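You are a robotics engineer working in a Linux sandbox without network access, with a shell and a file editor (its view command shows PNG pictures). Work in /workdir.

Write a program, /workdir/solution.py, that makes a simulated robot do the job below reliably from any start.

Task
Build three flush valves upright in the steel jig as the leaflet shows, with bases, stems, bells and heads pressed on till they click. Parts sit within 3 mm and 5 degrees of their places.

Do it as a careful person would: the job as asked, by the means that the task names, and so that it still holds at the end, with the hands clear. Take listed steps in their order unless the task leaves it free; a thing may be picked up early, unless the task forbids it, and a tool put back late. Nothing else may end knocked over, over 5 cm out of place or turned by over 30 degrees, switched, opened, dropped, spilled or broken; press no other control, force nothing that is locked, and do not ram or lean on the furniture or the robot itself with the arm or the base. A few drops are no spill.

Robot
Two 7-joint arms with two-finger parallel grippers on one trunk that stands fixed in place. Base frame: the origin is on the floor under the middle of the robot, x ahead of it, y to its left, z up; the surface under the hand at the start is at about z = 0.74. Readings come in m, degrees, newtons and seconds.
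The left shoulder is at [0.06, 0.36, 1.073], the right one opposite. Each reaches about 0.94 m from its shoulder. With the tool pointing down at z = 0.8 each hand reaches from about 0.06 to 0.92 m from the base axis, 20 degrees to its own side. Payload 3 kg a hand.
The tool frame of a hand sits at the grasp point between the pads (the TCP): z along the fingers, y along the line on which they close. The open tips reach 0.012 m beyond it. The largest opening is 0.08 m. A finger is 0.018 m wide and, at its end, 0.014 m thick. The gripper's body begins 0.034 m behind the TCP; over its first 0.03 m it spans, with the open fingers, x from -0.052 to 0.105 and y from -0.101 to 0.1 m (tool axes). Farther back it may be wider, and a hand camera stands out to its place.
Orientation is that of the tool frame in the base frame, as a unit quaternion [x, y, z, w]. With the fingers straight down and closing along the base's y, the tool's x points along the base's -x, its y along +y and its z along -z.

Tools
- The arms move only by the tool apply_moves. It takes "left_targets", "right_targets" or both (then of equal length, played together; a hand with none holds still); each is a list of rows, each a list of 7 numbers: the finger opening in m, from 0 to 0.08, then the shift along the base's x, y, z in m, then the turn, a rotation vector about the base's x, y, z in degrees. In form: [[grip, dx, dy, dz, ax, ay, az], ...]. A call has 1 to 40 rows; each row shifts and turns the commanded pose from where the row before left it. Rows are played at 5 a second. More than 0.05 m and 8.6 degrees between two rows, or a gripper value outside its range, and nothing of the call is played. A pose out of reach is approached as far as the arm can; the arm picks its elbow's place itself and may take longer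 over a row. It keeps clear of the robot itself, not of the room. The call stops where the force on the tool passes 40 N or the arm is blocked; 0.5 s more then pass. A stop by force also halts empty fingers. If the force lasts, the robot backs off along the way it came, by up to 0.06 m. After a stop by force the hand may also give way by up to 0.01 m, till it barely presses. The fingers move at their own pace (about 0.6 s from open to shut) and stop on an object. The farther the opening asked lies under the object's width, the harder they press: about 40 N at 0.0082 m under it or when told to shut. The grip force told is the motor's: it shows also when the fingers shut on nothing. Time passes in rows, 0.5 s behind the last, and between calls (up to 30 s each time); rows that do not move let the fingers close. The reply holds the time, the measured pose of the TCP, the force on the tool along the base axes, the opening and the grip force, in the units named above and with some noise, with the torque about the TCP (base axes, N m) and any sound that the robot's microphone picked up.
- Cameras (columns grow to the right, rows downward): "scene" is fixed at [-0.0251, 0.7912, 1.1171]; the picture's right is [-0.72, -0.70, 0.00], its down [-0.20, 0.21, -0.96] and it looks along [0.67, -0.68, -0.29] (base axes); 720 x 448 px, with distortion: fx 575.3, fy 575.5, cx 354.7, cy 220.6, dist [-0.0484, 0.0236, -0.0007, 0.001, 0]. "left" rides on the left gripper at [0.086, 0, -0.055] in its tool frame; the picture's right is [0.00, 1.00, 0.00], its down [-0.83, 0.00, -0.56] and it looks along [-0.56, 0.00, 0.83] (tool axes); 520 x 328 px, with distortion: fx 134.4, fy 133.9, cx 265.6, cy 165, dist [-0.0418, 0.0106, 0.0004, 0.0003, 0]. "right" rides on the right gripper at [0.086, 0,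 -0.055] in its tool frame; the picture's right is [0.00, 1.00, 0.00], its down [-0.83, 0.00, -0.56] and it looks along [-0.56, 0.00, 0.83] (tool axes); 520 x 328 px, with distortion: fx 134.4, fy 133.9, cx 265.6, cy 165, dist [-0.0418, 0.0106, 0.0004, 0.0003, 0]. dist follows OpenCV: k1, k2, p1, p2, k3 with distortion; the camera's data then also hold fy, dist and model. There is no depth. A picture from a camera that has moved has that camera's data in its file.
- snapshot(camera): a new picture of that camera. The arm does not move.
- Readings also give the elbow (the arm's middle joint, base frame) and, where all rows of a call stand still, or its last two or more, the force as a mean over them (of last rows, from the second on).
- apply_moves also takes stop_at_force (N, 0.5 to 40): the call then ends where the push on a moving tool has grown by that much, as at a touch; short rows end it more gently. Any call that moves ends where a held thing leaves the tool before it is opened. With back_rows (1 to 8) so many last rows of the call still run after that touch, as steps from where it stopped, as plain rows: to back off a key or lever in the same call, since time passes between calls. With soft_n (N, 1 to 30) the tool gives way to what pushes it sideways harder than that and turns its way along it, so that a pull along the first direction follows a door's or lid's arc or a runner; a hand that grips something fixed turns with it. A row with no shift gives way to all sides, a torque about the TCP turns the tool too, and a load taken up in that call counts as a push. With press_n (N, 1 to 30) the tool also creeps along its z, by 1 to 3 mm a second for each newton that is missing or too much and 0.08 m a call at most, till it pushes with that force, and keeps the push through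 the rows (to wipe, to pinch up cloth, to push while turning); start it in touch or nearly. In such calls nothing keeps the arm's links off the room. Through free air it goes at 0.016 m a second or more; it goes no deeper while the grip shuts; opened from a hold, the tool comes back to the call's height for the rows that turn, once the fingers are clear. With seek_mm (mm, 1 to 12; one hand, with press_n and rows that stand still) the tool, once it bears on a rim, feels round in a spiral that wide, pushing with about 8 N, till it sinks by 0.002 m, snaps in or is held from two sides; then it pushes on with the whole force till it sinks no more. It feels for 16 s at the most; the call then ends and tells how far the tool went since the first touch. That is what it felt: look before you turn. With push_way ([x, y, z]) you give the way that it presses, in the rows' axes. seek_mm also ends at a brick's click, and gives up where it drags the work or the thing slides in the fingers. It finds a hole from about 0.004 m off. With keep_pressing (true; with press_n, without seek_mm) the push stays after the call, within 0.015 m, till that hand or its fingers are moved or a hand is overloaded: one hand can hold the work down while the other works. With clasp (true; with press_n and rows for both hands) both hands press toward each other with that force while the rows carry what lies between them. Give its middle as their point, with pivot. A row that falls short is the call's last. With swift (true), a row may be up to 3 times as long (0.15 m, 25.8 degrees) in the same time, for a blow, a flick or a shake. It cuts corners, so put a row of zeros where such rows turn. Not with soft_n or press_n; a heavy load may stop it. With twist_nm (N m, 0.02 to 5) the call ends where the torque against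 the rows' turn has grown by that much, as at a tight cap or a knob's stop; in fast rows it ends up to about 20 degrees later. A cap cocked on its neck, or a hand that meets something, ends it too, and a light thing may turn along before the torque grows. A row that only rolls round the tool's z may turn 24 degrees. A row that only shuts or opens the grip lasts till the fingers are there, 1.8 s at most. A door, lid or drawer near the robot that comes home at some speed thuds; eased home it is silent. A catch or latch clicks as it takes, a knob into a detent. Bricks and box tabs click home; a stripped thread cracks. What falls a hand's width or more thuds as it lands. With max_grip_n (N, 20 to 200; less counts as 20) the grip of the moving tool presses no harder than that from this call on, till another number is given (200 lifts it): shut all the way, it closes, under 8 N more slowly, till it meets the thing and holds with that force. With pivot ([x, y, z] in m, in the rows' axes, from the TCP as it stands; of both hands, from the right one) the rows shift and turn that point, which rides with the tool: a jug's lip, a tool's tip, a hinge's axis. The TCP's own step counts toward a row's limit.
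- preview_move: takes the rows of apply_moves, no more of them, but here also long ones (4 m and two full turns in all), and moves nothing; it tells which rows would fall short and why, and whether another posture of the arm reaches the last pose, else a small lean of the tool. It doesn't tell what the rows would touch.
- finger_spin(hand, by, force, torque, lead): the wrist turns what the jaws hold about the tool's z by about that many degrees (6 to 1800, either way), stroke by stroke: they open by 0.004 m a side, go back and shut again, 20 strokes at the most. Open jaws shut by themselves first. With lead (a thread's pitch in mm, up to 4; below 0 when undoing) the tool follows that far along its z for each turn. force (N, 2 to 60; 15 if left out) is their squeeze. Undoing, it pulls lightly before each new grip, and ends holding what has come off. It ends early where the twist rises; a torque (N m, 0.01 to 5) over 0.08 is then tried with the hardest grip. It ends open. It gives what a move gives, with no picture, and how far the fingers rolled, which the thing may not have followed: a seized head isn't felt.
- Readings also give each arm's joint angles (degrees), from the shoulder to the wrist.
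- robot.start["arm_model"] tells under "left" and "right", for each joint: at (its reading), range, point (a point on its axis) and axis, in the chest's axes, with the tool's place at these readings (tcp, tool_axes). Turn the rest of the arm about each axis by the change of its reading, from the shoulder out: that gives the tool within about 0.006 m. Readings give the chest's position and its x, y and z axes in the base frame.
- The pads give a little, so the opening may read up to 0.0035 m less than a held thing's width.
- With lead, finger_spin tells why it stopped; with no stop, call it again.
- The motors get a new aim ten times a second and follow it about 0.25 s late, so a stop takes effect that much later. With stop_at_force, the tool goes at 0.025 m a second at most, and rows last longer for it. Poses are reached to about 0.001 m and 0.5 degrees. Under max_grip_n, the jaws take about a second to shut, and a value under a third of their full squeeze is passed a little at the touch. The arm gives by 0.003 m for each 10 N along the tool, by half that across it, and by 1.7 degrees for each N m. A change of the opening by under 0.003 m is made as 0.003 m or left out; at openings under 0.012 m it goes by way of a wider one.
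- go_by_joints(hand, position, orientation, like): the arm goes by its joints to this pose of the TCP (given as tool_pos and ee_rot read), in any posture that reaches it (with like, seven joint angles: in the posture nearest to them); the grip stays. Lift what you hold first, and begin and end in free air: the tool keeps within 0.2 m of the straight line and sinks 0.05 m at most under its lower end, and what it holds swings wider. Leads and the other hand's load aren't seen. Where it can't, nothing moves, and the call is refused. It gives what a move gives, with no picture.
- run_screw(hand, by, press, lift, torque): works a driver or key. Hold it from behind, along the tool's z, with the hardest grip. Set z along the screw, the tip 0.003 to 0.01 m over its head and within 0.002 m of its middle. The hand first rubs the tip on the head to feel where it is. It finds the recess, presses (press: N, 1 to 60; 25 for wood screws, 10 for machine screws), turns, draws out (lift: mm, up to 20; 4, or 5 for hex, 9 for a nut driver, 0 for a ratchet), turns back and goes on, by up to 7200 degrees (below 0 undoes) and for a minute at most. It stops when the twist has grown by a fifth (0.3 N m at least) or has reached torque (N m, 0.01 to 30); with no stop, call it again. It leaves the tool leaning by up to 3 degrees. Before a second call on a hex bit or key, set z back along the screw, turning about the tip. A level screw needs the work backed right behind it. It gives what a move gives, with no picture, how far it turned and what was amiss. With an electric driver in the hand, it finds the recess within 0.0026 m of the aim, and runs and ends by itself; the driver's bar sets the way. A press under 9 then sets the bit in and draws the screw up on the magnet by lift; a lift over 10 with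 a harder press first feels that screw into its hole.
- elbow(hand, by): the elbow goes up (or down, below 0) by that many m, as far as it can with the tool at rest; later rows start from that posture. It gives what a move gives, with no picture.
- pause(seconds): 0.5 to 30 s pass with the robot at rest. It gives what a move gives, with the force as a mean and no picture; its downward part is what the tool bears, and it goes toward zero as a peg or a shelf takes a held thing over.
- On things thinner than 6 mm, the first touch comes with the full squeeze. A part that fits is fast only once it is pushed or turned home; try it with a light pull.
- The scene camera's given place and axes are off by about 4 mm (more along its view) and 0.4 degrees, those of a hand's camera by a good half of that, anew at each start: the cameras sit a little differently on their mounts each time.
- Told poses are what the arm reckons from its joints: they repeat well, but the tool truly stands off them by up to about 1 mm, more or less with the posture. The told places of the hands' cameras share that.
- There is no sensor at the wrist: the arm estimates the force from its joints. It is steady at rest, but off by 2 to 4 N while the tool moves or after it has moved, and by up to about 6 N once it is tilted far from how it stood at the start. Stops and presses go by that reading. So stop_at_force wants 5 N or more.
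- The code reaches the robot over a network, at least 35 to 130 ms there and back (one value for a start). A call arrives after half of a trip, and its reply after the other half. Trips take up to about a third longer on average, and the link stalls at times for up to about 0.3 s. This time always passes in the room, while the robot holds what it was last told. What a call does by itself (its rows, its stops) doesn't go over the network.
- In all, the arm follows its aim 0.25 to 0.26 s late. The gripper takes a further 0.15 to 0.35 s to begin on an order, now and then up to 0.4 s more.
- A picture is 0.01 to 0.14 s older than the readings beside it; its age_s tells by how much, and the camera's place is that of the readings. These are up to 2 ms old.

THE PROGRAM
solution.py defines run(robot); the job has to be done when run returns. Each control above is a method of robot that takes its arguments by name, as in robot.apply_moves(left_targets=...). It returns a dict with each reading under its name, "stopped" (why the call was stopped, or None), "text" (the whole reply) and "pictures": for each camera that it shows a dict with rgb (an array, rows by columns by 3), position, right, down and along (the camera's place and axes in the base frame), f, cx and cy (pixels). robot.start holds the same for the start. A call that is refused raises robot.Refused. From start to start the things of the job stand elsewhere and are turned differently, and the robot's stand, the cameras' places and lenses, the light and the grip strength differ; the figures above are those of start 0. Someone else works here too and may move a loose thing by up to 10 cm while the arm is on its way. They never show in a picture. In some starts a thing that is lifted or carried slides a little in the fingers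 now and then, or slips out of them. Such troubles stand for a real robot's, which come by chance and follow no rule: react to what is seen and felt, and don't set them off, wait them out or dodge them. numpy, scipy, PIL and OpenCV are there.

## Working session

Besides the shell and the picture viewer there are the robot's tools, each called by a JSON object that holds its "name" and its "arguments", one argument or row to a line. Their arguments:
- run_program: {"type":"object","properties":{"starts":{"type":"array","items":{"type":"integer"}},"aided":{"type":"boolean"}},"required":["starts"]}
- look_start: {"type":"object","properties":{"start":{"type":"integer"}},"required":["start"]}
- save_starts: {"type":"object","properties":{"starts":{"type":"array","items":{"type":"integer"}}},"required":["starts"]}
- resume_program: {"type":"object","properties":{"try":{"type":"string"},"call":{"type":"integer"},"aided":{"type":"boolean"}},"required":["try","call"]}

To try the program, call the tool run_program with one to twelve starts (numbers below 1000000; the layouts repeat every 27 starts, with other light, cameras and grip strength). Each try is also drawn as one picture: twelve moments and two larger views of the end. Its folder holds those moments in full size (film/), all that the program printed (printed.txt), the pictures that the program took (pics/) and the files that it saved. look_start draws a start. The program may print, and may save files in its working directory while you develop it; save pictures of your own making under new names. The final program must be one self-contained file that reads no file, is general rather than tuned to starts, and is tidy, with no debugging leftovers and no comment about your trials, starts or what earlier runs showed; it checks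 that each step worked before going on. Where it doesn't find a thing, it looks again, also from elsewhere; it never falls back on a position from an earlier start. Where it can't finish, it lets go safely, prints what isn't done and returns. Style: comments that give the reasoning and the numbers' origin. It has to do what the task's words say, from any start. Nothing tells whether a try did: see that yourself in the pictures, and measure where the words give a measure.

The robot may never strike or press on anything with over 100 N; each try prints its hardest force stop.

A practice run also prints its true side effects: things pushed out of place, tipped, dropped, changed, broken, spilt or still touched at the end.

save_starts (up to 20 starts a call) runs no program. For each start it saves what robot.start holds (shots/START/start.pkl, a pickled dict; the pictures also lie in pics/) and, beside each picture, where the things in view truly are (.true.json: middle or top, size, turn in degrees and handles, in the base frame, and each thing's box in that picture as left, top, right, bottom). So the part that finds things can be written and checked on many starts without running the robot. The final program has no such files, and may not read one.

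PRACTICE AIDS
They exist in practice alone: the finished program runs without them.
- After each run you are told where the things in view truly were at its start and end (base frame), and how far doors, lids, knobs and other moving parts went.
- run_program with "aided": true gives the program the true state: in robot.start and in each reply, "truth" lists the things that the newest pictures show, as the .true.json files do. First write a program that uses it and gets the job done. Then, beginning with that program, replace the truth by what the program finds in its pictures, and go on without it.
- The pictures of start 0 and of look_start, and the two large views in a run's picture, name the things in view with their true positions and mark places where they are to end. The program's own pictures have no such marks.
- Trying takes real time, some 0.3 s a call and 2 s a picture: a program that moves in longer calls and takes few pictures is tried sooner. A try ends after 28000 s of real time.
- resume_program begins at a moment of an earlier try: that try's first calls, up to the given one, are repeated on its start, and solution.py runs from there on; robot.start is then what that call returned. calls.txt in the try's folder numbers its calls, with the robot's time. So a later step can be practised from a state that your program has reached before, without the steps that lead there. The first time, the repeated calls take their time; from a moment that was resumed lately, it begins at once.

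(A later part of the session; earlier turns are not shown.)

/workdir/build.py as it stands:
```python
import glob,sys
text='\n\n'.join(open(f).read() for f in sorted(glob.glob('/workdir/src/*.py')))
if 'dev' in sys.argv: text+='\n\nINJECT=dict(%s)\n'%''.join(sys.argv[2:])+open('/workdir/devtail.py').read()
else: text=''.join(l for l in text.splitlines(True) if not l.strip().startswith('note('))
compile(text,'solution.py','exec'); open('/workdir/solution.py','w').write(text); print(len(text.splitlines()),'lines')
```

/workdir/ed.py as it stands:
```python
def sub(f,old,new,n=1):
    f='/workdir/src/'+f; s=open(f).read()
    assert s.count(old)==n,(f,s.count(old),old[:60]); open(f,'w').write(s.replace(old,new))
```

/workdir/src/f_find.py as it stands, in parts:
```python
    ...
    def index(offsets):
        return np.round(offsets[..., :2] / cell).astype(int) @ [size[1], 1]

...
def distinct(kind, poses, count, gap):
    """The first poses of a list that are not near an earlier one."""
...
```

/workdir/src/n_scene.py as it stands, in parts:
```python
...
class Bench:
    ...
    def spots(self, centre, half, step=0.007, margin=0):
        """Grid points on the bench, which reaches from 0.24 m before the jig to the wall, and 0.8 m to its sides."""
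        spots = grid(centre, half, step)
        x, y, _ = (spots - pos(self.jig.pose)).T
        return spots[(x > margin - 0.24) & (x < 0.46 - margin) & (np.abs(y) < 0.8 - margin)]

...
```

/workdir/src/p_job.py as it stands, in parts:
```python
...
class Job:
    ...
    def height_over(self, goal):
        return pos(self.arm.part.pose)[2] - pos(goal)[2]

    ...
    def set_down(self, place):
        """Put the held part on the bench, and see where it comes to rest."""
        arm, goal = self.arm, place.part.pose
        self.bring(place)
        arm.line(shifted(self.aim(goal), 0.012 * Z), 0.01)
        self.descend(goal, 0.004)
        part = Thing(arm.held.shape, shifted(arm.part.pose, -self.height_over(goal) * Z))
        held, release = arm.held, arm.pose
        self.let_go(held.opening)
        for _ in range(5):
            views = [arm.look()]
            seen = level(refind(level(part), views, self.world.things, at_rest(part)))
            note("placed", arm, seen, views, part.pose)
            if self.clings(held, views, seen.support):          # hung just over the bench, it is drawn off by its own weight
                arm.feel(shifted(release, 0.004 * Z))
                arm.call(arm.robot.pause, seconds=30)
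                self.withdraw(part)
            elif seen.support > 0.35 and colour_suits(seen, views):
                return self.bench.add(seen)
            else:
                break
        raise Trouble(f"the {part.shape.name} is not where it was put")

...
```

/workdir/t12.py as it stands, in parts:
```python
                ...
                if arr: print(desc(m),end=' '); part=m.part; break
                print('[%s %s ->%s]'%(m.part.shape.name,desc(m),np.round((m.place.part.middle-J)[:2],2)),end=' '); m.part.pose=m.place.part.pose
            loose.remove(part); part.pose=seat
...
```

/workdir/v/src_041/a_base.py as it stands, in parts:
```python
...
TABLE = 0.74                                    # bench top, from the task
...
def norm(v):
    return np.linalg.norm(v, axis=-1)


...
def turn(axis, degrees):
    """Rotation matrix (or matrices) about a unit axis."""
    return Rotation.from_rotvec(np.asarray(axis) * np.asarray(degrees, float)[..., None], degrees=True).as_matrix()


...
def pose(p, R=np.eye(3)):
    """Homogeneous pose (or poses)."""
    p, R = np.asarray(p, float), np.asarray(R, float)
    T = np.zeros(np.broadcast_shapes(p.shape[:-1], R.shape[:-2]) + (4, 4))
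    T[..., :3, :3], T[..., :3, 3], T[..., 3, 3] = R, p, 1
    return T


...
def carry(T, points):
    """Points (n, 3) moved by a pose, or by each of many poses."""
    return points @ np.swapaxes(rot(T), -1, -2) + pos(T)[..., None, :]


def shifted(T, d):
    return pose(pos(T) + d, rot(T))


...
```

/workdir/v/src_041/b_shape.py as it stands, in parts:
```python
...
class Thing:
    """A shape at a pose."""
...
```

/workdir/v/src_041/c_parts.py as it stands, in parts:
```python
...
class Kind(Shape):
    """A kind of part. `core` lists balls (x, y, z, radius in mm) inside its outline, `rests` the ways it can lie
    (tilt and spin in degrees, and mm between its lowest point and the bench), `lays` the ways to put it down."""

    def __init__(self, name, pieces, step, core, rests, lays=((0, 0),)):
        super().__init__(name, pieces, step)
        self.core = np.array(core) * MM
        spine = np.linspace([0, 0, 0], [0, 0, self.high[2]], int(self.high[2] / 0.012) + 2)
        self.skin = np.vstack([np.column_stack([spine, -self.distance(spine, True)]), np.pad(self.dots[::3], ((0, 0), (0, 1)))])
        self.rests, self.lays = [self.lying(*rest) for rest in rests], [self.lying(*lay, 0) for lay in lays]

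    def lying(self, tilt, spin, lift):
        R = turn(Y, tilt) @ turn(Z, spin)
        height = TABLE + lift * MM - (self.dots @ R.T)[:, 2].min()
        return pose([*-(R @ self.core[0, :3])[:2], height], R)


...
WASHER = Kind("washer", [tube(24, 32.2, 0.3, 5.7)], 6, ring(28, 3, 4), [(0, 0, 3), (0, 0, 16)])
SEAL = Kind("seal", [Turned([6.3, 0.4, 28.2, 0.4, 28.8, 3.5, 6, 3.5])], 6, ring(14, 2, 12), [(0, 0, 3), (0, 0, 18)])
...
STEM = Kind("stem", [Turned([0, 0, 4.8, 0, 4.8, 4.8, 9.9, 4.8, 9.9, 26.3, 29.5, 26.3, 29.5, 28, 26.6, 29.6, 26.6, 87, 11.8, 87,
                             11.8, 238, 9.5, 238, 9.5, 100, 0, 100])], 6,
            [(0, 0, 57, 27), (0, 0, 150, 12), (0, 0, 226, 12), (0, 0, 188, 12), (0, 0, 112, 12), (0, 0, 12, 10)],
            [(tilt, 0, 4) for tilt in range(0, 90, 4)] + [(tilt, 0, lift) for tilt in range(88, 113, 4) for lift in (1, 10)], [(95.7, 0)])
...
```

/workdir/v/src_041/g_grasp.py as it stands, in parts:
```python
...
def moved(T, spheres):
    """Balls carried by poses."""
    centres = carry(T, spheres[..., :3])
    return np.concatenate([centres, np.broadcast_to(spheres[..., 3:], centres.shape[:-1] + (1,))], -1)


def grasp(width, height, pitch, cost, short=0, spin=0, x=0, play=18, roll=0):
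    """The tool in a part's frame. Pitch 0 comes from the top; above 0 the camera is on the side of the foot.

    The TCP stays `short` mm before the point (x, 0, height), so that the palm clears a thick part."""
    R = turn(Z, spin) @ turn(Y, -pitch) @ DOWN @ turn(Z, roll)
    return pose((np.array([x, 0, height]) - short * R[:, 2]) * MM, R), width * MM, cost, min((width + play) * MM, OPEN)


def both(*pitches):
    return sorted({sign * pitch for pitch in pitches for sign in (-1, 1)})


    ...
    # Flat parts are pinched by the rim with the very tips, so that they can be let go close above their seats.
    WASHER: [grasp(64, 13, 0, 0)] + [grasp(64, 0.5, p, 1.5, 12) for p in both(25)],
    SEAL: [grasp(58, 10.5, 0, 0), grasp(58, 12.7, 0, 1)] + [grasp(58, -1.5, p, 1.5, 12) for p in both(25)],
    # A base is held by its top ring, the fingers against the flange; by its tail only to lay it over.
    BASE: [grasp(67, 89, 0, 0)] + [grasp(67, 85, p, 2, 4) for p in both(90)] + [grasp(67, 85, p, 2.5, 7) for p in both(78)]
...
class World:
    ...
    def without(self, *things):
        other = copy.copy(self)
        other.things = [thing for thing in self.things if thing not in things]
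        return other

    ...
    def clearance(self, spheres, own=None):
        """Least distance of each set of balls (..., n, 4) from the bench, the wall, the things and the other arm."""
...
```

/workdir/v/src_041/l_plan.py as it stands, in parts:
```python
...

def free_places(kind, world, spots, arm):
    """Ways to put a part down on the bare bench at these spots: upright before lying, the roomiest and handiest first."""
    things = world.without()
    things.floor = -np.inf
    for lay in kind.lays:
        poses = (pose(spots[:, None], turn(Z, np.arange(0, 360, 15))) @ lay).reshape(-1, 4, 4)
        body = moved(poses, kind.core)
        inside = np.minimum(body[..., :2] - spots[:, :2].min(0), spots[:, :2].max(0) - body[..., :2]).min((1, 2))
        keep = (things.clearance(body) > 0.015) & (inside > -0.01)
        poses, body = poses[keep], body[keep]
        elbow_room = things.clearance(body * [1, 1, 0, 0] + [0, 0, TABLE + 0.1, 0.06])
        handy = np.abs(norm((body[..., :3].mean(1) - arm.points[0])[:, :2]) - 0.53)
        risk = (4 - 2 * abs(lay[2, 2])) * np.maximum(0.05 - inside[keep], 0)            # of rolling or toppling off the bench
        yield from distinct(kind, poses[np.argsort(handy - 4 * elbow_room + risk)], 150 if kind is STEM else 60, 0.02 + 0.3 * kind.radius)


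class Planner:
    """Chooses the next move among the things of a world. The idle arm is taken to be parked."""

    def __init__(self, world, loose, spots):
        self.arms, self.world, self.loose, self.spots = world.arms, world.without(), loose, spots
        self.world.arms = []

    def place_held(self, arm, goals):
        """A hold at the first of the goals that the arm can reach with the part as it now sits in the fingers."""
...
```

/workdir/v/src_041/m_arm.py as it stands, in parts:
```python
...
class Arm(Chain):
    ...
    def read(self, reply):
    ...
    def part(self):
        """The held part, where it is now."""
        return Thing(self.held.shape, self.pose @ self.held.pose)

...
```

```bash
cd /workdir && python - <<'E'
from ed import sub
s=open('src/l_plan.py').read()
a=s.index('def free_places('); b=s.index('class Planner')
s=s[:a]+'''def free_places(kind, world, spots, arm):
    """Ways to put a part down on the bare bench at these spots: upright before lying, the roomiest and handiest first."""
    def inside(points):
        return np.minimum(points[..., :2] - spots[:, :2].min(0), spots[:, :2].max(0) - points[..., :2]).min((1, 2))

    things = world.without()
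    things.floor = -np.inf
    for lay in kind.lays:
        poses = (pose(spots[:, None], turn(Z, np.arange(0, 360, 15))) @ lay).reshape(-1, 4, 4)
        body = moved(poses, kind.core)
        roll = 0.12 * (kind.round and abs(lay[2, 2]) < 0.5)                 # room for a round part to roll out, away from the bench's edges
        keep = (things.clearance(body) > 0.015) & (inside(body) > -0.01) & (inside(carry(poses, kind.middle + np.outer([-roll, roll], Y))) > 0)
        poses, body = poses[keep], body[keep]
        elbow_room = things.clearance(body * [1, 1, 0, 0] + [0, 0, TABLE + 0.1, 0.06])
        handy = np.abs(norm((body[..., :3].mean(1) - arm.points[0])[:, :2]) - 0.53)
        risk = 2 * np.maximum(0.05 - inside(body), 0)
        yield from distinct(kind, poses[np.argsort(handy - 4 * elbow_room + risk)], 150 if kind is STEM else 60, 0.02 + 0.3 * kind.radius)


'''+s[b:]
open('src/l_plan.py','w').write(s)
E
export OMP_NUM_THREADS=1 OPENBLAS_NUM_THREADS=1; (python t12.py stem 0 9 13 15 17 > v/o1.txt 2>&1 &); python t12.py stem 20 23 24 26 3 > v/o2.txt 2>&1; sleep 20; cat v/o1.txt v/o2.txt
```

```text
== 0 | stem r0.8(h214,0) r2.8(h58,-89) r1.8(h156,75) 7s 
== 9 | stem r0.7(h214,0) r2.8(h46,-75) [stem r2.1(h43,105) ->[-0.06 -0.6 ]] r0.9(h73,59) 10s 
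== 13 | stem r1.1(h138,59) r1.4(h102,-75) [stem r2.9(h43,119) ->[-0.08 -0.64]] r0.9(h73,59) 9s 
== 15 | stem r1.3(h120,59) r3.0(h74,-75) [stem r8.3(h54,119) ->[ 0.24 -0.42]] [stem r2.6(h43,119) ->[ 0.24 -0.33]] [stem r2.6(h43,119) ->[ 0.24 -0.42]] [stem r2.6(h43,119) ->[ 0.24 -0.33]] [stem r2.6(h43,119) ->[ 0.24 -0.42]] [stem r2.6(h43,119) ->[ 0.24 -0.33]] 25s 
== 17 | stem r1.1(h214,0) r1.0(h214,0) [stem r4.2(h56,-89E) ->[-0.06 -0.6 ]] r1.1(h120,-75) 7s 
== 20 | stem r0.7(h214,0) r1.2(h72,75) r2.0(h72,89) 5s 
== 23 | stem r1.1(h120,59) [stem r4.3(h56,-89E) ->[-0.06 -0.61]] r1.4(h72,-75) [bell r0.3(h94,0) ->[-0.12 -0.59]] [bell r0.3(h94,0) ->[-0.15  0.04]] r3.9(h103,75) 19s 
== 24 | stem r1.1(h214,0) r1.9(h157,75) [stem r2.5(h43,105) ->[-0.08 -0.64]] r0.9(h73,59) 10s 
== 26 | stem r1.1(h138,59) r2.9(h72,-89) [stem r5.0(h56,-89E) ->[-0.08 -0.61]] r0.9(h72,75) 9s 
== 3 | stem r1.1(h58,75) r1.5(h120,75) r1.7(h72,75) 4s 
```

```bash
cd /workdir && python - <<'E'
from ed import sub
sub('l_plan.py','''        roll = 0.12 * (kind.round and abs(lay[2, 2]) < 0.5)                 # room for a round part to roll out, away from the bench's edges
        keep = (things.clearance(body) > 0.015) & (inside(body) > -0.01) & (inside(carry(poses, kind.middle + np.outer([-roll, roll], Y))) > 0)
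''','''        keep = (things.clearance(body) > 0.015) & (inside(body) > -0.01)
''')
sub('l_plan.py','''        risk = 2 * np.maximum(0.05 - inside(body), 0)
        yield from distinct(kind, poses[np.argsort(handy - 4 * elbow_room + risk)], 150 if kind is STEM else 60, 0.02 + 0.3 * kind.radius)
''','''        roll = 0.14 * (kind.round and abs(lay[2, 2]) < 0.5)                 # a round part may roll on, and must not reach an edge
        risk = 2 * np.maximum(0.05 - inside(body), 0) + 5 * np.maximum(-inside(carry(poses, kind.middle + np.outer([-roll, roll], Y))), 0)
        yield from distinct(kind, poses[np.argsort(handy - 4 * elbow_room + risk)], 400 if kind is STEM else 60, 0.02 + 0.3 * kind.radius)
''')
E
sed -i "s/np.round((m.place.part.middle-J)\[:2\],2))/str(np.round((m.place.part.middle-J)[:2],2))+'y%d'%np.degrees(np.arctan2(*axis(m.place.part.pose)[1::-1])))/" t12.py
export OMP_NUM_THREADS=1 OPENBLAS_NUM_THREADS=1; (python t12.py stem 9 13 15 17 > v/o1.txt 2>&1 &); python t12.py stem 23 24 26 > v/o2.txt 2>&1; sleep 20; cat v/o1.txt v/o2.txt
```

```text
== 9 | stem r0.7(h214,0) r2.8(h46,-75) [stem r2.1(h43,105) ->[-0.06 -0.6 ]y59] r0.9(h73,59) 9s 
== 13 | stem r1.1(h138,59) r1.4(h102,-75) [stem r2.7(h43,119) ->[-0.08 -0.64]y45] r0.9(h73,59) 9s 
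== 15 | stem r1.3(h120,59) r3.0(h74,-75) [stem r5.8(h56,-89E) ->[-0.1  -0.67]y135] r1.3(h120,-89) 10s 
== 17 | stem r1.1(h214,0) r1.0(h214,0) [stem r4.2(h56,-89E) ->[-0.06 -0.6 ]y119] r1.1(h120,-75) 8s 
== 23 | stem r1.1(h120,59) [stem r4.3(h56,-89E) ->[-0.06 -0.61]y-59] r1.4(h72,-75) [bell r0.3(h94,0) ->[-0.12 -0.59]y0] [bell r0.3(h94,0) ->[-0.15  0.04]y0] r3.9(h103,75) 18s 
== 24 | stem r1.1(h214,0) r1.9(h157,75) [stem r2.5(h43,105) ->[-0.08 -0.64]y45] r0.9(h73,59) 9s 
== 26 | stem r1.1(h138,59) r2.9(h72,-89) [stem r4.8(h56,-89E) ->[-0.08 -0.61]y45] r0.9(h72,75) 9s 
```

```bash
cd /workdir && python - <<'E'
from ed import sub
sub('c_parts.py','''    (tilt and spin in degrees, and mm between its lowest point and the bench), `lays` the ways to put it down."""

    def __init__(self, name, pieces, step, core, rests, lays=((0, 0),)):''','''    (tilt and spin in degrees, and mm between its lowest point and the bench), `lays` the ways to let it go over the bench."""

    def __init__(self, name, pieces, step, core, rests, lays=((0, 0), (0, 0, 12))):''')
sub('c_parts.py','[self.lying(*lay, 0) for lay in lays]','[self.lying(*lay) for lay in lays]')
sub('c_parts.py','def lying(self, tilt, spin, lift):','def lying(self, tilt, spin, lift=0):')
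sub('g_grasp.py','''    WASHER: [grasp(64, 13, 0, 0)] + [grasp(64, 0.5, p, 1.5, 12) for p in both(25)],
    SEAL: [grasp(58, 10.5, 0, 0), grasp(58, 12.7, 0, 1)] + [grasp(58, -1.5, p, 1.5, 12) for p in both(25)],
''','''    # The slanting grasps are for one that leans on something.
    WASHER: [grasp(64, 13, 0, 0)] + [grasp(64, 3, p, 1 + abs(p) / 50, 8) for p in both(20, 40, 60)],
    SEAL: [grasp(58, 10.5, 0, 0), grasp(58, 12.7, 0, 1)] + [grasp(58, 2, p, 1 + abs(p) / 50, 8) for p in both(20, 40, 60)],
''')
sub('p_job.py','''        part = Thing(arm.held.shape, shifted(arm.part.pose, -self.height_over(goal) * Z))
''','''        part = Thing(arm.held.shape, shifted(arm.part.pose, (TABLE - carry(arm.part.pose, arm.held.shape.dots)[:, 2].min()) * Z))
''')
E
python build.py dev washer=.7,base=.5,seal=.7,max=2 && python names.py
```

```text
2249 lines
undefined set()
unused {'face'}
```

{"name": "run_program", "arguments": {
  "starts": [127,128,129,130],
  "aided": true
}}

```text
start 127: the program ran to its end; ended at 4299 s after 2731 calls; force stops 0; side effects: none; picture: runs/042_start127/film.png
truly, at the start (base frame, m): outlet washer middle [0.567, 0.477, 0.759], turned -90.0 degrees; disc seal middle [0.669, 0.477, 0.76], turned -90.0 degrees; outlet washer middle [0.567, 0.38, 0.759], turned -90.0 degrees; disc seal middle [0.669, 0.38, 0.76], turned -90.0 degrees; outlet washer middle [0.567, 0.283, 0.759], turned -90.0 degrees; disc seal middle [0.669, 0.283, 0.76], turned -90.0 degrees; outlet base middle [0.775, 0.477, 0.787], turned -90.0 degrees; overflow stem middle [0.866, -0.202, 0.764], turned 102.0 degrees; valve bell middle [0.669, -0.163, 0.805], turned -90.0 degrees; lifting head middle [0.515, -0.009, 0.754], turned 78.0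 degrees; outlet base middle [0.775, 0.38, 0.787], turned -65.0 degrees; overflow stem middle [0.808, -0.302, 0.764], turned -67.0 degrees; valve bell middle [0.669, -0.26, 0.805], turned -50.0 degrees; lifting head middle [0.487, -0.251, 0.756], turned 105.0 degrees; outlet base middle [0.775, 0.283, 0.787], turned -40.0 degrees; overflow stem middle [0.837, -0.414, 0.764], turned -86.0 degrees
truly, at the end (base frame, m): outlet washer middle [0.772, 0.172, 0.749], turned -25.0 degrees; disc seal middle [0.669, 0.478, 0.76], turned -90.0 degrees; outlet washer middle [0.7, 0.11, 0.781], turned -119.0 degrees; disc seal middle [0.674, 0.369, 0.76], turned -95.0 degrees; outlet washer middle [0.69, -0.05, 0.801], turned -50.0 degrees; disc seal middle [0.579, 0.6, 0.742], turned -59.0 degrees; outlet base middle [0.776, 0.478, 0.787], turned -90.0 degrees; overflow stem middle [0.866, -0.202, 0.764], turned 102.0 degrees; valve bell middle [0.669, -0.163, 0.805], turned -90.0 degrees; lifting head middle [0.515, -0.009, 0.754], turned 78.0 degrees; outlet base middle [0.775, 0.381, 0.787], turned -66.0 degrees; overflow stem middle [0.808, -0.302, 0.764], turned -67.0 degrees; valve bell middle [0.669, -0.26, 0.805], turned -50.0 degrees; lifting head middle [0.487, -0.251, 0.756], turned 105.0 degrees; outlet base middle [0.692, 0.466, 0.785], turned -152.0 degrees; overflow stem middle [0.837, -0.414, 0.764], turned -86.0 degrees
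Not this time: the washer slipped out of the fingers.
Not this time: the washer slipped out of the fingers.
Not this time: the base slipped out of the fingers.
Not this time: the washer did not come between the fingers.
Not this time: the washer did not come between the fingers.
Not this time: the base slipped out of the fingers.
Not this time: the washer did not come between the fingers.
Not this time: the washer did not come between the fingers.
Not this time: the washer did not come between the fingers.
Not this time: the washer did not come between the fingers.
Not this time: the washer did not come between the fingers.
Not this time: the washer did not come between the fingers.
Not this time: the washer slipped out of the fingers.
Not this time: the washer did not come between the fingers.
Not this time: the washer did not come between the fingers.
Not this time: the washer did not come between the fingers.
Not this time: the washer did not come between the fingers.
Not this time: the washer did not come between the fingers.
Not this time: the washer did not come between the fingers.
Valve 1 from the left lacks its washer, base, seal, stem, bell, head.
Valve 2 from the left lacks its washer, base, seal, stem, bell, head.
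Valve 3 from the left lacks its base, seal, stem, bell, head.

start 128: the program ran to its end; ended at 2803 s after 1787 calls; force stops 0; side effects: none; picture: runs/042_start128/film.png
truly, at the start (base frame, m): outlet washer middle [0.467, 0.277, 0.759], turned -90.0 degrees; disc seal middle [0.569, 0.277, 0.76], turned -90.0 degrees; outlet washer middle [0.467, 0.18, 0.759], turned -90.0 degrees; disc seal middle [0.569, 0.18, 0.76], turned -90.0 degrees; outlet washer middle [0.467, 0.083, 0.759], turned -90.0 degrees; disc seal middle [0.569, 0.083, 0.76], turned -90.0 degrees; outlet base middle [0.675, 0.277, 0.787], turned -90.0 degrees; overflow stem middle [0.681, -0.363, 0.866], turned -90.0 degrees; valve bell middle [0.437, -0.236, 0.776], turned -132.0 degrees; lifting head middle [0.516, -0.36, 0.76], turned 25.0 degrees; outlet base middle [0.675, 0.18, 0.787], turned -65.0 degrees; overflow stem middle [0.842, -0.444, 0.764], turned -93.0 degrees; valve bell middle [0.638, -0.5, 0.805], turned 40.0 degrees; lifting head middle [0.459, -0.466, 0.76], turned -90.0 degrees; outlet base middle [0.675, 0.083, 0.787], turned -40.0 degrees; overflow stem middle [0.822, -0.595, 0.764], turned 85.0 degrees
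truly, at the end (base frame, m): 
Not this time: the washer slipped out of the fingers.
Not this time: the washer did not come between the fingers.
Not this time: the washer did not come between the fingers.
Not this time: the washer did not come between the fingers.
Not this time: the washer did not come between the fingers.
Not this time: the washer did not come between the fingers.
Not this time: the washer did not come between the fingers.
Not this time: the washer did not come between the fingers.
Not this time: the base slipped out of the fingers.
Not this time: the base slipped out of the fingers.
Not this time: the seal slipped out of the fingers.
Not this time: the seal slipped out of the fingers.
Valve 1 from the left lacks its washer, base, seal, stem, bell, head.
Valve 2 from the left lacks its base, seal, stem, bell, head.

start 129: the program ran to its end; ended at 3062 s after 1965 calls; force stops 0; side effects: none; picture: runs/042_start129/film.png
truly, at the start (base frame, m): outlet washer middle [0.467, 0.327, 0.759], turned -90.0 degrees; disc seal middle [0.569, 0.327, 0.76], turned -90.0 degrees; outlet washer middle [0.467, 0.23, 0.759], turned -90.0 degrees; disc seal middle [0.569, 0.23, 0.76], turned -90.0 degrees; outlet washer middle [0.467, 0.133, 0.759], turned -90.0 degrees; disc seal middle [0.569, 0.133, 0.76], turned -90.0 degrees; outlet base middle [0.675, 0.327, 0.787], turned -90.0 degrees; overflow stem middle [0.681, -0.313, 0.866], turned -90.0 degrees; valve bell middle [0.443, -0.259, 0.779], turned -116.0 degrees; lifting head middle [0.455, -0.139, 0.754], turned 130.0 degrees; outlet base middle [0.675, 0.23, 0.787], turned -65.0 degrees; overflow stem middle [0.758, -0.382, 0.765], turned -167.0 degrees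; valve bell middle [0.522, -0.408, 0.782], turned 83.0 degrees; lifting head middle [0.405, -0.397, 0.76], turned 158.0 degrees; outlet base middle [0.675, 0.133, 0.787], turned -40.0 degrees; overflow stem middle [0.681, -0.507, 0.866], turned -90.0 degrees
truly, at the end (base frame, m): outlet washer middle [0.682, 0.161, 0.764], turned -48.0 degrees; disc seal middle [0.586, 0.325, 0.76], turned -89.0 degrees; outlet washer middle [0.519, 0.178, 0.754], turned -83.0 degrees; disc seal middle [0.589, -0.201, 0.812], turned 179.0 degrees; outlet washer middle [0.59, -0.2, 0.801], turned -92.0 degrees; disc seal middle [0.589, 0.131, 0.76], turned -89.0 degrees; outlet base middle [0.59, 0.429, 0.782], turned 176.0 degrees; overflow stem middle [0.681, -0.313, 0.866], turned -90.0 degrees; valve bell middle [0.59, -0.2, 0.89], turned 108.0 degrees; lifting head middle [0.455, -0.139, 0.754], turned 130.0 degrees; outlet base middle [0.691, -0.215, 0.775], turned 66.0 degrees; overflow stem middle [0.759, -0.383, 0.765], turned -167.0 degrees; valve bell middle [0.522, -0.408, 0.782], turned 83.0 degrees; lifting head middle [0.405, -0.397, 0.76], turned 158.0 degrees; outlet base middle [0.59, -0.2, 0.797], turned -92.0 degrees; overflow stem middle [0.59, -0.201, 0.928], turned -82.0 degrees
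Not this time: the washer slipped out of the fingers.
Not this time: the washer slipped out of the fingers.
Not this time: the washer did not come between the fingers.
Not this time: the washer did not come between the fingers.
Not this time: the washer did not come between the fingers.
Not this time: the washer did not come between the fingers.
Not this time: the washer did not come between the fingers.
Not this time: the washer did not come between the fingers.
Not this time: the fingers met something on the way to the washer.
Not this time: the washer did not come between the fingers.
Not this time: the washer did not come between the fingers.
Not this time: the base lies otherwise than planned for.
Not this time: the base slipped out of the fingers.
Not this time: the base slipped out of the fingers.
Not this time: the base does not go home.
Valve 1 from the left lacks its washer, base, seal, stem, bell, head.
Valve 2 from the left lacks its washer, base, seal, stem, bell, head.

start 130: the program ran to its end; ended at 1548 s after 1077 calls; force stops 0; side effects: none; picture: runs/042_start130/film.png
truly, at the start (base frame, m): outlet washer middle [0.517, 0.477, 0.759], turned -90.0 degrees; disc seal middle [0.619, 0.477, 0.76], turned -90.0 degrees; outlet washer middle [0.517, 0.38, 0.759], turned -90.0 degrees; disc seal middle [0.619, 0.38, 0.76], turned -90.0 degrees; outlet washer middle [0.517, 0.283, 0.759], turned -90.0 degrees; disc seal middle [0.619, 0.283, 0.76], turned -90.0 degrees; outlet base middle [0.725, 0.477, 0.787], turned -90.0 degrees; overflow stem middle [0.731, -0.163, 0.866], turned -90.0 degrees; valve bell middle [0.619, -0.163, 0.805], turned -90.0 degrees; lifting head middle [0.462, -0.19, 0.76], turned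 -173.0 degrees; outlet base middle [0.725, 0.38, 0.787], turned -65.0 degrees; overflow stem middle [0.768, -0.233, 0.764], turned 85.0 degrees; valve bell middle [0.619, -0.26, 0.805], turned -50.0 degrees; lifting head middle [0.454, -0.256, 0.761], turned 53.0 degrees; outlet base middle [0.725, 0.283, 0.787], turned -40.0 degrees; overflow stem middle [0.724, -0.465, 0.818], turned 47.0 degrees
truly, at the end (base frame, m): disc seal middle [0.64, 0.06, 0.812], turned -140.0 degrees; disc seal middle [0.639, -0.05, 0.812], turned -110.0 degrees; outlet base middle [0.641, -0.051, 0.797], turned 148.0 degrees; overflow stem middle [0.64, 0.06, 0.928], turned -71.0 degrees; valve bell middle [0.619, -0.163, 0.805], turned -90.0 degrees; lifting head middle [0.64, -0.067, 1.034], turned -91.0 degrees; outlet base middle [0.64, 0.061, 0.797], turned -86.0 degrees; overflow stem middle [0.768, -0.233, 0.764], turned 85.0 degrees; valve bell middle [0.641, -0.051, 0.89], turned -31.0 degrees; lifting head middle [0.454, -0.256, 0.761], turned 53.0 degrees; outlet base middle [0.641, 0.17, 0.797], turned -50.0 degrees; overflow stem middle [0.64, -0.05, 0.928], turned 172.0 degrees; valve bell middle [0.64, 0.061, 0.89], turned 177.0 degrees; lifting head middle [0.64, 0.044, 1.034], turned -89.0 degrees
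Not this time: the washer slipped out of the fingers.
Not this time: the washer slipped out of the fingers.
Not this time: the washer slipped out of the fingers.
Not this time: the washer did not come between the fingers.
Not this time: the base slipped out of the fingers.
Not this time: the base slipped out of the fingers.
Not this time: the seal slipped out of the fingers.
Not this time: the seal did not come between the fingers.
Not this time: the seal is not where it was.
Valve 1 from the left lacks its seal, stem, bell, head.
```

```bash
cd /workdir; ls runs | tail -5; grep -vE " (held|sight|above|touch|furniture|post|press|HEARD|STOPPED) " runs/042_start128/log.txt | cut -c1-170 | head -64
```

```text
041_start145
042_start127
042_start128
042_start129
042_start130
130 survey [('stem', 0.39)] 18 jig [ 590.1 -139.8] [-0.2  0.  -0.1  0.   0.2  0.1] [ 0.2 -0.3 -0.1 -0.1 -0.1 -0.1]
130 plan ----- washer right h13 p0 cost 0.4  [466.5 180.6 759.1] call 76 real 155 s
143 seen #1 washer sup 0.38 0.38/50 [-0.1  0.2 -0.   0.  -0.  -0. ] err[-0.6  0.8  0.1]/0 
146 seen #2 washer sup 0.42 0.42/55 [ 0.1 -0.5 -0.   0.  -0.  -0. ] err[-0.4  0.1  0. ]/0 
151 grip gap 63.0 6.5 [-0.1  0.2  0.3  0.   0.  -0.1] [-0.1 -0.1  2.1]
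183 inspect #6 washer sup 0.68/99 [-0.2 -0.  -1.3] tilt 0.0 err[ 0.3 -0.2 -1.1]/0
183 plan ----- washer left h12 p0 cost 0.7  [466.3 277.3 759.5] call 117 real 212 s
192 seen #7 washer sup 0.57 0.57/51 [ 0.3  0.2 -0.  -0.   0.  -0. ] err[-0.5  0.5  0.5]/0 
195 seen #8 washer sup 0.65 0.62/56 [ 0.4 -0.  -0.1 -0.   0.  -0. ] err[-0.3  0.3  0.4]/0 
200 grip gap 63.0 6.6 [ 0.   0.1 -0.2  0.1  0.5 -0.1] [-0.1 -0.4  0.5]
208 INJECT washer f 0.86 [607.9 -72.9 846.9]
212 trouble TROUBLE the washer slipped out of the fingers call 137 [608.1 -72.3 856.5]
242 review #10 [608.1 -72.3] need 0.58 wa0.78 wa0.66
242 found washer sup 0.78/320 [609.  -74.4 781.1] tilt 62 err[0.  0.6 0.1]/62
242 plan ----- washer left h13 p0 cost 0.6  [466.7  83.6 758.7] call 159 real 265 s
251 seen #11 washer sup 0.55 0.55/51 [ 0.3 -0.5  0.   0.  -0.  -0. ] err[ 0.   0.1 -0.2]/0 
254 seen #12 washer sup 0.66 0.66/56 [ 0.4 -0.5  0.   0.  -0.  -0. ] err[ 0.1  0.1 -0.3]/0 
262 grip gap 63.0 6.5 [-0.4  0.3 -0.3 -0.   0.3 -0.2] [0.6 0.4 1.2]
294 inspect #16 washer sup 0.67/98 [ 0.5 -0.1 -1.4] tilt 0.0 err[ 0.9 -0.4 -1.1]/0
304 inspect #17 washer sup 0.67/98 [ 18.7 -45.2 -19.9] tilt 62.4 err[ 0.  -0.5  0.2]/62
304 plan ----- washer right h9 p-40 cost 2.5  [609.  -75.5 781.2] call 205 real 317 s
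311 seen #18 washer sup 0.64 0.64/50 [-0.4 -0.3 -0.   0.   0.   0. ] err[-0.4 -0.7  0.1]/62 
314 seen #19 washer sup 0.71 0.63/43 [-0.7 -0.4 -0.1 -0.   0.   0.1] err[-0.7 -0.8  0.1]/62 
317 seen #20 washer sup 0.74 0.65/41 [-0.8 -0.3 -0.2 -0.   0.   0.1] err[-0.8 -0.8  0. ]/62 
325 grip gap 61.4 1.4 [ 0.3 -0.2  0.1  0.5  0.1 -0.2] [0.8 0.  0.5]
326 trouble TROUBLE the washer did not come between the fingers call 222 [611.6 -78.2 788.2]
358 review #21 [611.6 -78.2] need 0.57 wa0.75
358 found washer sup 0.75/316 [609.2 -75.5 780. ] tilt 62 err[ 1.2 -0.5 -2. ]/63
378 inspect #22 washer sup 0.66/96 [ 18.3 -45.1 -20. ] tilt 63.2 err[ 0.6 -0.2 -1. ]/63
378 plan ----- washer right h7 p-59 cost 2.9  [608.6 -75.2 781. ] call 253 real 378 s
384 seen #23 washer sup 0.73 0.73/54 [-0.4 -0.2 -0.   0.   0.   0.1] err[ 0.2 -0.4 -1.1]/63 
387 seen #24 washer sup 0.80 0.73/54 [-0.4 -0.2 -0.1  0.   0.   0. ] err[ 0.2 -0.4 -1.1]/63 
390 seen #25 washer sup 0.81 0.72/53 [-0.4 -0.2 -0.1  0.   0.   0.1] err[ 0.2 -0.4 -1.1]/63 
396 grip gap 61.2 1.0 [ 0.   0.3 -0.   0.1  0.  -0.1] [ 0.9 -1.2 -0.4]
397 trouble TROUBLE the washer did not come between the fingers call 269 [608.6 -75.5 788.8]
428 review #26 [608.6 -75.5] need 0.57 wa0.75 wa0.35
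428 found washer sup 0.75/315 [608.7 -75.4 779.8] tilt 62 err[ 0.7 -0.4 -2.2]/63
448 inspect #27 washer sup 0.67/96 [ 18.1 -45.1 -20.3] tilt 63.7 err[ 0.3 -0.2 -1.5]/63
448 plan ----- washer right h9 p40 cost 3.2  [608.3 -75.2 780.5] call 300 real 442 s
456 seen #28 washer sup 0.65 0.65/58 [-0.3 -0.1  0.  -0.1  0.   0.1] err[ 0.1 -0.3 -1.5]/63 
460 seen #29 washer sup 0.72 0.68/64 [-0.3 -0.  -0.  -0.2  0.   0.2] err[ 0.1 -0.2 -1.5]/63 
463 seen #30 washer sup 0.73 0.63/54 [-0.3 -0.1 -0.  -0.3 -0.   0.2] err[ 0.  -0.3 -1.5]/63 
469 grip gap 61.4 1.4 [ 0.3 -0.1 -0.   0.1 -0.3 -0.3] [ 0.7  0.3 -0.3]
470 trouble TROUBLE the washer did not come between the fingers call 316 [611.4 -77.7 787.5]
506 review #31 [611.4 -77.7] need 0.57 wa0.74 wa0.48
539 review #32 [ 540.1 -139.8] need 0.57 wa0.72 wa0.44
565 review #33 [ 840.1 -139.8] need 0.57 wa0.87 wa0.46
565 found washer sup 0.87/339 [608.5 -74.6 780.1] tilt 64 err[ 0.5 -0.6 -1.9]/64
577 inspect #34 washer sup 0.67/97 [ 18.  -44.2 -19.8] tilt 64.2 err[ 0.3 -0.3 -0.8]/64
577 plan ----- washer right h9 p-40 cost 4.5  [608.3 -74.3 781.2] call 386 real 553 s
585 seen #35 washer sup 0.66 0.66/50 [-0.7 -0.2 -0.   0.   0.   0. ] err[-0.4 -0.4 -0.8]/64 
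589 seen #36 washer sup 0.74 0.68/43 [-0.9 -0.1 -0.  -0.   0.   0.1] err[-0.6 -0.4 -0.8]/64 
591 seen #37 washer sup 0.76 0.65/41 [-1.1 -0.  -0.  -0.   0.   0.1] err[-0.7 -0.3 -0.9]/64 
599 grip gap 61.4 1.9 [-0.1  0.5  0.3  0.1  0.2 -0.2] [-1.2  0.9 -0.1]
600 trouble TROUBLE the washer did not come between the fingers call 404 [610.4 -76.2 788.2]
632 check seal sup 0.88/237 moved 3.1 err[ 0.6 -0.2 -0.4]/0
632 review #38 [610.4 -76.2] need 0.57 wa0.75 wa0.33
665 review #39 [ 540.1 -139.8] need 0.57 wa0.54 wa0.72
691 review #40 [ 840.1 -139.8] need 0.57 wa0.86 wa0.43
691 found washer sup 0.86/333 [607.5 -74.7 780.1] tilt 64 err[ 0.5 -0.7 -1.9]/64
703 inspect #41 washer sup 0.67/98 [ 17.1 -44.6 -20. ] tilt 64.5 err[ 0.6 -0.7 -1.3]/64
703 plan ----- washer right h6 p-59 cost 5.1  [607.6 -74.7 780.7] call 473 real 660 s
709 seen #42 washer sup 0.69 0.69/53 [-0.4  0.1 -0.   0.   0.   0. ] err[ 0.2 -0.6 -1.4]/64 
711 seen #43 washer sup 0.76 0.72/53 [-0.5  0.2 -0.   0.   0.1  0.1] err[ 0.1 -0.5 -1.4]/64 
```

```bash
cd /workdir && for s in 127 129 130; do echo == $s; grep -E " (INJECT|found|grip|plan|TROUBLE|inspect) " runs/042_start$s/log.txt | cut -c1-130 | head -24; done
```

```text
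== 127
128 plan ----- washer left h13 p0 cost 0.9  [566.3 380.2 759.5] call 77 real 150 s
145 grip gap 63.0 8.4 [ 0.1  0.  -0.5 -0.2  0.3 -0. ] [-0.2  0.2 -1. ]
151 INJECT washer f 0.65 [699.8 197.9 855.1]
154 trouble TROUBLE the washer slipped out of the fingers call 96 [700.8 198.4 864.5]
184 found washer sup 0.61/239 [716.7 241.7 750.6] tilt 6 err[-0.3  0.7 -2.4]/173
184 plan ----- washer left h13 p0 cost 0.8  [566.2 476.8 759.6] call 118 real 202 s
201 grip gap 63.2 11.6 [ 0.3  0.1 -0.2  0.1  0.2 -0.1] [-1.1 -0.5 -0.3]
208 INJECT washer f 0.72 [727.2 170.5 870.3]
211 trouble TROUBLE the washer slipped out of the fingers call 136 [727.2 171.  879.8]
240 found washer sup 0.85/328 [771.4 171.7 748.1] tilt 12 err[-0.6  0.7 -0.9]/168
240 plan ----- washer left h13 p0 cost 0.7  [566.3 283.6 759.2] call 158 real 260 s
260 grip gap 63.0 8.0 [-0.2  0.6  0.4 -0.1 -0.1 -0. ] [-0.4 -0.8 -0.1]
286 inspect #14 washer sup 0.71/102 [ 0.4  0.1 -0.6] tilt 0.0 err[-0.   0.5 -0.1]/0
286 plan ----- base left h89 p0 cost 0.4 ASIDE to [569.4 580.1] [774.4 283.2 788.3] call 195 real 309 s
308 grip gap 66.4 40.6 [-0.4  0.2 -0.3  0.1  0.1  0.2] [-0.3 -1.7  0.2]
314 INJECT base f 0.60 [722.7 352.2 915.7]
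318 trouble TROUBLE the base slipped out of the fingers call 219 [718.9 345.  962.2]
347 found seal sup 0.81/204 [672.9 369.2 759.2] tilt 0 err[-1.1  1.2 -0.8]/0
347 found base sup 0.60/740 [716.6 260.7 782.7] tilt 67 err[-0.4  0.7  0.7]/67
669 found washer sup 0.52/41 [894.   46.6 761. ] tilt 0 
669 plan ----- washer left h13 p0 cost 1.1  [771.4 171.7 748.1] call 435 real 667 s
695 grip gap 61.1 0.5 [ 0.1 -0.   0.4  0.   0.   0.1] [ 0.6 -0.6 -0.6]
696 trouble TROUBLE the washer did not come between the fingers call 449 [774.8 171.4 758.3]
729 found washer sup 0.84/340 [771.4 171.7 748.1] tilt 13 err[-0.6  0.7 -0.9]/168
== 129
129 plan ----- washer right h13 p0 cost 0.5  [466.7 230.5 758.9] call 76 real 157 s
153 grip gap 63.0 16.4 [ 0.1  0.   0.1  0.2 -0.2 -0.2] [-0.1  0.3 -1.5]
159 INJECT washer f 0.57 [498.7 180.  855.9]
162 trouble TROUBLE the washer slipped out of the fingers call 97 [498.8 180.6 865.7]
199 found washer sup 0.66/314 [498.6 180.9 754.7] tilt 9 err[-1.4 -1.1 -4.3]/18
199 plan ----- washer left h13 p0 cost 0.8  [466.7 327.2 759.1] call 122 real 223 s
216 grip gap 62.8 15.5 [ 0.5 -0.2  0.1 -0.  -0.4 -0. ] [-0.6  1.3  1.1]
222 INJECT washer f 0.70 [614.1 157.5 869.7]
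225 trouble TROUBLE the washer slipped out of the fingers call 141 [615.2 158.8 879.5]
257 found washer sup 0.72/337 [499.7 181.9 757.5] tilt 18 err[-0.3 -0.1 -1.5]/18
568 found washer sup 0.65/143 [ 642.1 -806.3  768.3] tilt 85 
568 plan ----- washer left h13 p0 cost 0.7  [466.8 133.5 758.7] call 353 real 556 s
592 grip gap 63.0 15.6 [ 0.5  0.  -0.4  0.2 -0.   0. ] [-0.2 -0.9  0.9]
627 inspect #24 washer sup 0.75/102 [ 0.3 -0.4 -0.5] tilt 0.0 err[-0.2 -1.3 -0.5]/0
627 plan ----- washer left h13 p0 cost 1.6  [499.7 181.9 757.5] call 394 real 616 s
646 grip gap 61.0 0.7 [ 0.2  0.8  2.2 -0.1  0.  -0. ] [ 1.1 -1.4  2.4]
647 trouble TROUBLE the washer did not come between the fingers call 407 [503.  183.6 769.2]
679 found washer sup 0.77/294 [497.6 182.5 753.2] tilt 10 err[-0.4  0.5 -0.8]/10
679 plan ----- washer left h13 p0 cost 1.5  [497.6 182.5 753.2] call 430 real 673 s
698 grip gap 61.2 0.6 [ 0.6  0.9  3.7 -0.2 -0.1 -0.3] [ 1.5 -1.8  2. ]
700 trouble TROUBLE the washer did not come between the fingers call 441 [500.  185.9 766.8]
737 found seal sup 0.87/234 [570.5 330.5 759.2] tilt 0 err[ 0.5  0.5 -0.8]/0
737 found washer sup 0.77/307 [496.7 181.9 753.8] tilt 11 err[-0.3 -0.1 -0.2]/10
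737 plan ----- washer left h13 p0 cost 3.3  [496.7 181.9 753.8] call 464 real 726 s
== 130
139 plan ----- washer left h13 p0 cost 0.7  [516.3 479.  757.3] call 77 real 161 s
157 grip gap 62.9 15.2 [ 0.4  0.3  0.2 -0.  -0.2 -0. ] [1.8 1.8 0.2]
182 inspect #6 washer sup 0.70/99 [ 0.6  0.8 -1.4] tilt 0.0 err[-0.2  0.  -1.6]/0
182 plan ----- washer left h13 p0 cost 0.4  [516.9 380.4 758.7] call 112 real 215 s
198 grip gap 62.8 14.8 [-0.1 -0.4 -0.7 -0.2 -0.2 -0. ] [ 0.9 -0.5  0.4]
222 inspect #12 washer sup 0.70/101 [ 0.2  0.7 -1.3] tilt 0.0 err[-0.1 -0.1 -1.6]/0
222 plan ----- washer left h13 p0 cost 0.4  [516.5 283.8 757.6] call 147 real 263 s
237 grip gap 63.1 15.2 [ 0.3 -0.4  0.4  0.1  0.1  0.1] [ 0.6  1.1 -1.1]
241 trouble TROUBLE the washer slipped out of the fingers call 162 [562.1 246.8 824.9]
275 found washer sup 0.74/327 [532.1 274.3 756.6] tilt 18 err[ 0.1  0.3 -2.4]/18
275 plan ----- washer left h13 p0 cost 0.2  [532.1 274.3 756.6] call 185 real 308 s
294 grip gap 62.9 14.8 [-0.5 -0.3  0.6  0.2 -0.2 -0. ] [ 1.8 -0.6 -1.5]
301 INJECT washer f 0.55 [595.1 217.8 875. ]
304 trouble TROUBLE the washer slipped out of the fingers call 206 [595.5 216.9 884.8]
338 found washer sup 0.78/277 [587.5 213.7 750.7] tilt 8 err[ 0.5 -0.3 -2.3]/8
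338 plan ----- washer left h13 p0 cost 1.0  [587.5 213.7 750.7] call 229 real 366 s
356 grip gap 60.4 2.1 [-0.1  0.3  0.2 -0.1 -0.4 -0. ] [ 1.7 -1.3  0.2]
359 trouble TROUBLE the washer slipped out of the fingers call 243 [586.5 214.5 843.7]
393 found washer sup 0.78/277 [587.8 214.7 750.7] tilt 7 err[ 0.8 -0.3 -2.3]/8
393 plan ----- washer left h13 p0 cost 1.2  [587.8 214.7 750.7] call 266 real 419 s
413 grip gap 59.5 0.9 [-0.1 -0.1  0.2 -0.1  0.1 -0.1] [ 0.9 -0.4  0.1]
414 trouble TROUBLE the washer did not come between the fingers call 280 [586.7 215.  761. ]
448 found washer sup 0.78/276 [587.9 214.7 750.8] tilt 7 err[ 0.9 -0.3 -2.2]/8
448 plan ----- washer left h13 p0 cost 2.1  [587.9 214.7 750.8] call 303 real 476 s
```

```bash
cd /workdir && grep -h -E "plan -----|grip gap" runs/0{27,28,29,30,31,32,33,34,36,41,42}_*/log.txt 2>/dev/null | awk '/plan/{p=$0} /grip/{print $4,$5," | ",p}' | grep -E "washer|seal" | awk '{print $1,$2,$7,$9,$10,$13,$14,$15,$16,$17}' | awk '($3=="washer" && $1<62.3) || ($3=="seal" && $1<56.3)' | head -50; echo; grep -h -E "plan -----|grip gap" runs/0{27,28,29,30,34,36,41,42}_*/log.txt | awk '/plan/{p=$0} /grip/{print $4,$5," | ",p}' | grep -E "washer|seal" | awk '{print $1,$2,$7,$9,$10,$13,$14,$15,$16,$17}' | grep -vE "75[6-9]\.[0-9]?\]|76[01]\.[0-9]?\]|75[6-9]\. \]|76[01]\. \]" | awk '!(($3=="washer" && $1<62.3) || ($3=="seal" && $1<56.3))' | head -20; sed -n 212,224p runs/042_start128/calls.txt | cut -c1-200
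```

```text
61.1 0.9 washer h12 p0 [591.1 -98.6 799.6] call 123
61.1 0.9 washer h12 p0 [ 592. -100. 800.1] call
61.3 2.0 washer h12 p0 [591.2 -99.6 800.2] call 298
61.1 0.9 washer h12 p0 [592. -99.2 799.6] call 428
59.8 1.2 washer h12 p0 [739.1 61.1 799.8] call 159
60.8 0.4 washer h12 p0 [738.8 61.4 799.8] call 201
60.8 0.2 washer h12 p0 [739.1 61.2 800.2] call 241
61.2 0.7 washer h13 p0 [589.3 11. 802.7] call 166
61.2 0.6 washer h13 p0 [589.6 120.9 802.4] call 256
61.1 1.2 washer h13 p0 [589.7 71.4 804. ] call
61.1 0.9 washer h13 p0 [ 738.8 -252.4 805.3] call
61.1 0.5 washer h13 p0 [771.4 171.7 748.1] call 435
61.3 0.8 washer h12 p0 [771.4 171.7 748.1] call 471
60.9 0.1 washer h13 p0 [771.4 172.5 748.1] call 581
61.1 0.5 washer h13 p0 [771.5 171.8 748.3] call 656
61.1 0.7 washer h13 p0 [715.8 241.6 750.9] call 810
61.1 1.0 washer h13 p0 [771.9 172. 748.1] call 866
60.9 1.2 washer h13 p0 [715.8 241. 750.6] call 1005
61.1 0.9 washer h13 p0 [714.8 241.4 751.2] call 1102
61.7 3.4 washer h13 p0 [714.6 241. 750.8] call 1332
61.1 0.6 washer h9 p-39 [705.4 109.6 780.5] call 1371
61.1 0.9 washer h9 p39 [704.2 109.8 780.6] call 1408
61.1 0.9 washer h6 p-59 [703.2 109.7 780.2] call 1444
61.1 0.2 washer h9 p-39 [702.1 110.2 779.9] call 1503
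61.3 1.8 washer h9 p39 [701.5 110.4 780.2] call 1738
61.1 0.4 washer h7 p-59 [700.2 109.9 780. ] call
61.4 1.4 washer h9 p-40 [609. -75.5 781.2] call 205
61.2 1.0 washer h7 p-59 [608.6 -75.2 781. ] call
61.4 1.4 washer h9 p40 [608.3 -75.2 780.5] call 300
61.4 1.9 washer h9 p-40 [608.3 -74.3 781.2] call 386
61.2 1.3 washer h6 p-59 [607.6 -74.7 780.7] call 473
61.2 0.5 washer h6 p60 [606.3 -74.8 781. ] call
61.4 1.0 washer h9 p40 [606.4 -74. 781.7] call 789
61.0 0.7 washer h13 p0 [499.7 181.9 757.5] call 394
61.2 0.6 washer h13 p0 [497.6 182.5 753.2] call 430
61.2 0.9 washer h13 p0 [496.7 181.9 753.8] call 464
61.2 0.8 washer h13 p0 [500. 180.4 752.8] call 519
61.2 1.5 washer h13 p0 [506.5 178.2 753.3] call 554
61.0 0.8 washer h13 p0 [514.4 175.5 753.1] call 670
61.0 0.9 washer h13 p0 [515.5 179.2 753.5] call 736
61.2 0.3 washer h13 p0 [514.7 178.9 752.8] call 773
60.4 2.1 washer h13 p0 [587.5 213.7 750.7] call 229
59.5 0.9 washer h13 p0 [587.8 214.7 750.7] call 266
55.3 0.0 seal h10 p0 [639.6 -49.1 836.8] call 667

63.2 9.3 washer h13 p0 [467. 330.9 755.8] call 111
72.9 40.0 washer h12 p0 [591.1 -98.6 799.6] call 123
72.5 40.4 washer h12 p0 [ 592. -100. 800.1] call
72.2 39.8 washer h12 p0 [ 592. -100. 800.1] call
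62.6 6.4 washer h12 p0 [592.1 -99.7 800.1] call 254
72.9 40.2 washer h12 p0 [591.2 -99.6 800.2] call 298
72.9 39.8 washer h12 p0 [591.2 -99.6 800.2] call 298
72.9 40.4 washer h12 p0 [592. -99.2 799.6] call 428
72.5 39.7 washer h12 p0 [591.2 -99.6 799.8] call 474
72.4 41.4 washer h12 p0 [739.1 61.2 800.2] call 241
72.4 41.5 washer h12 p0 [739.1 61.2 800.2] call 241
72.2 39.1 washer h13 p0 [589.3 11. 802.7] call 166
72.5 39.3 washer h13 p0 [589.6 120.9 802.4] call 256
56.7 6.7 seal h12 p0 ASIDE to [579.3 600.2] [663.4
59.8 19.7 seal h10 p0 [ 595.8 -231. 839.4] call
63.0 12.1 washer h13 p0 [587.9 214.7 750.8] call 303
66.2 40.1 seal h10 p0 [639.6 -49.1 836.8] call 667
66.2 39.9 seal h10 p0 [639.6 -49.1 836.8] call 667
212 315.0 s snapshot
213 316.7 s apply_moves
214 317.8 s pause
215 317.9 s snapshot
216 320.7 s apply_moves
217 321.5 s apply_moves
218 322.3 s apply_moves
219 323.1 s apply_moves
220 324.4 s apply_moves
221 325.4 s apply_moves
222 326.8 s apply_moves
223 327.8 s apply_moves
224 329.4 s apply_movesgrep: runs/028_*/log.txt: No such file or directory
```

```bash
cd /workdir && cp solution.py v/solution_042.py && cat > solution.py <<'E'
def run(robot):
    def show(tag, r):
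        w=[(x['centre'],x['tilt'],x.get('size')) for x in (r['truth']['things'] if isinstance(r['truth'],dict) else r['truth']) if 'washer' in x['name'] and abs(x['centre'][1]+.07)<.04]
        print(tag, r['right_tool_pos'], r['right_finger_gap'], r['right_finger_force'], r['stopped'], w)
    show('start', robot.snapshot(camera='right'))
    for g in (.058,.055,.052):
        r=robot.apply_moves(right_targets=[[g,0,0,0,0,0,0]]*4); print(g, r['right_finger_gap'], r['right_finger_force'])
        show('pic', robot.snapshot(camera='right'))
    r=robot.apply_moves(right_targets=[[g,0,0,.01,0,0,0]]*6); print(r['stopped'])
    show('lifted', robot.snapshot(camera='right'))
E
```

```text
(no output)
```

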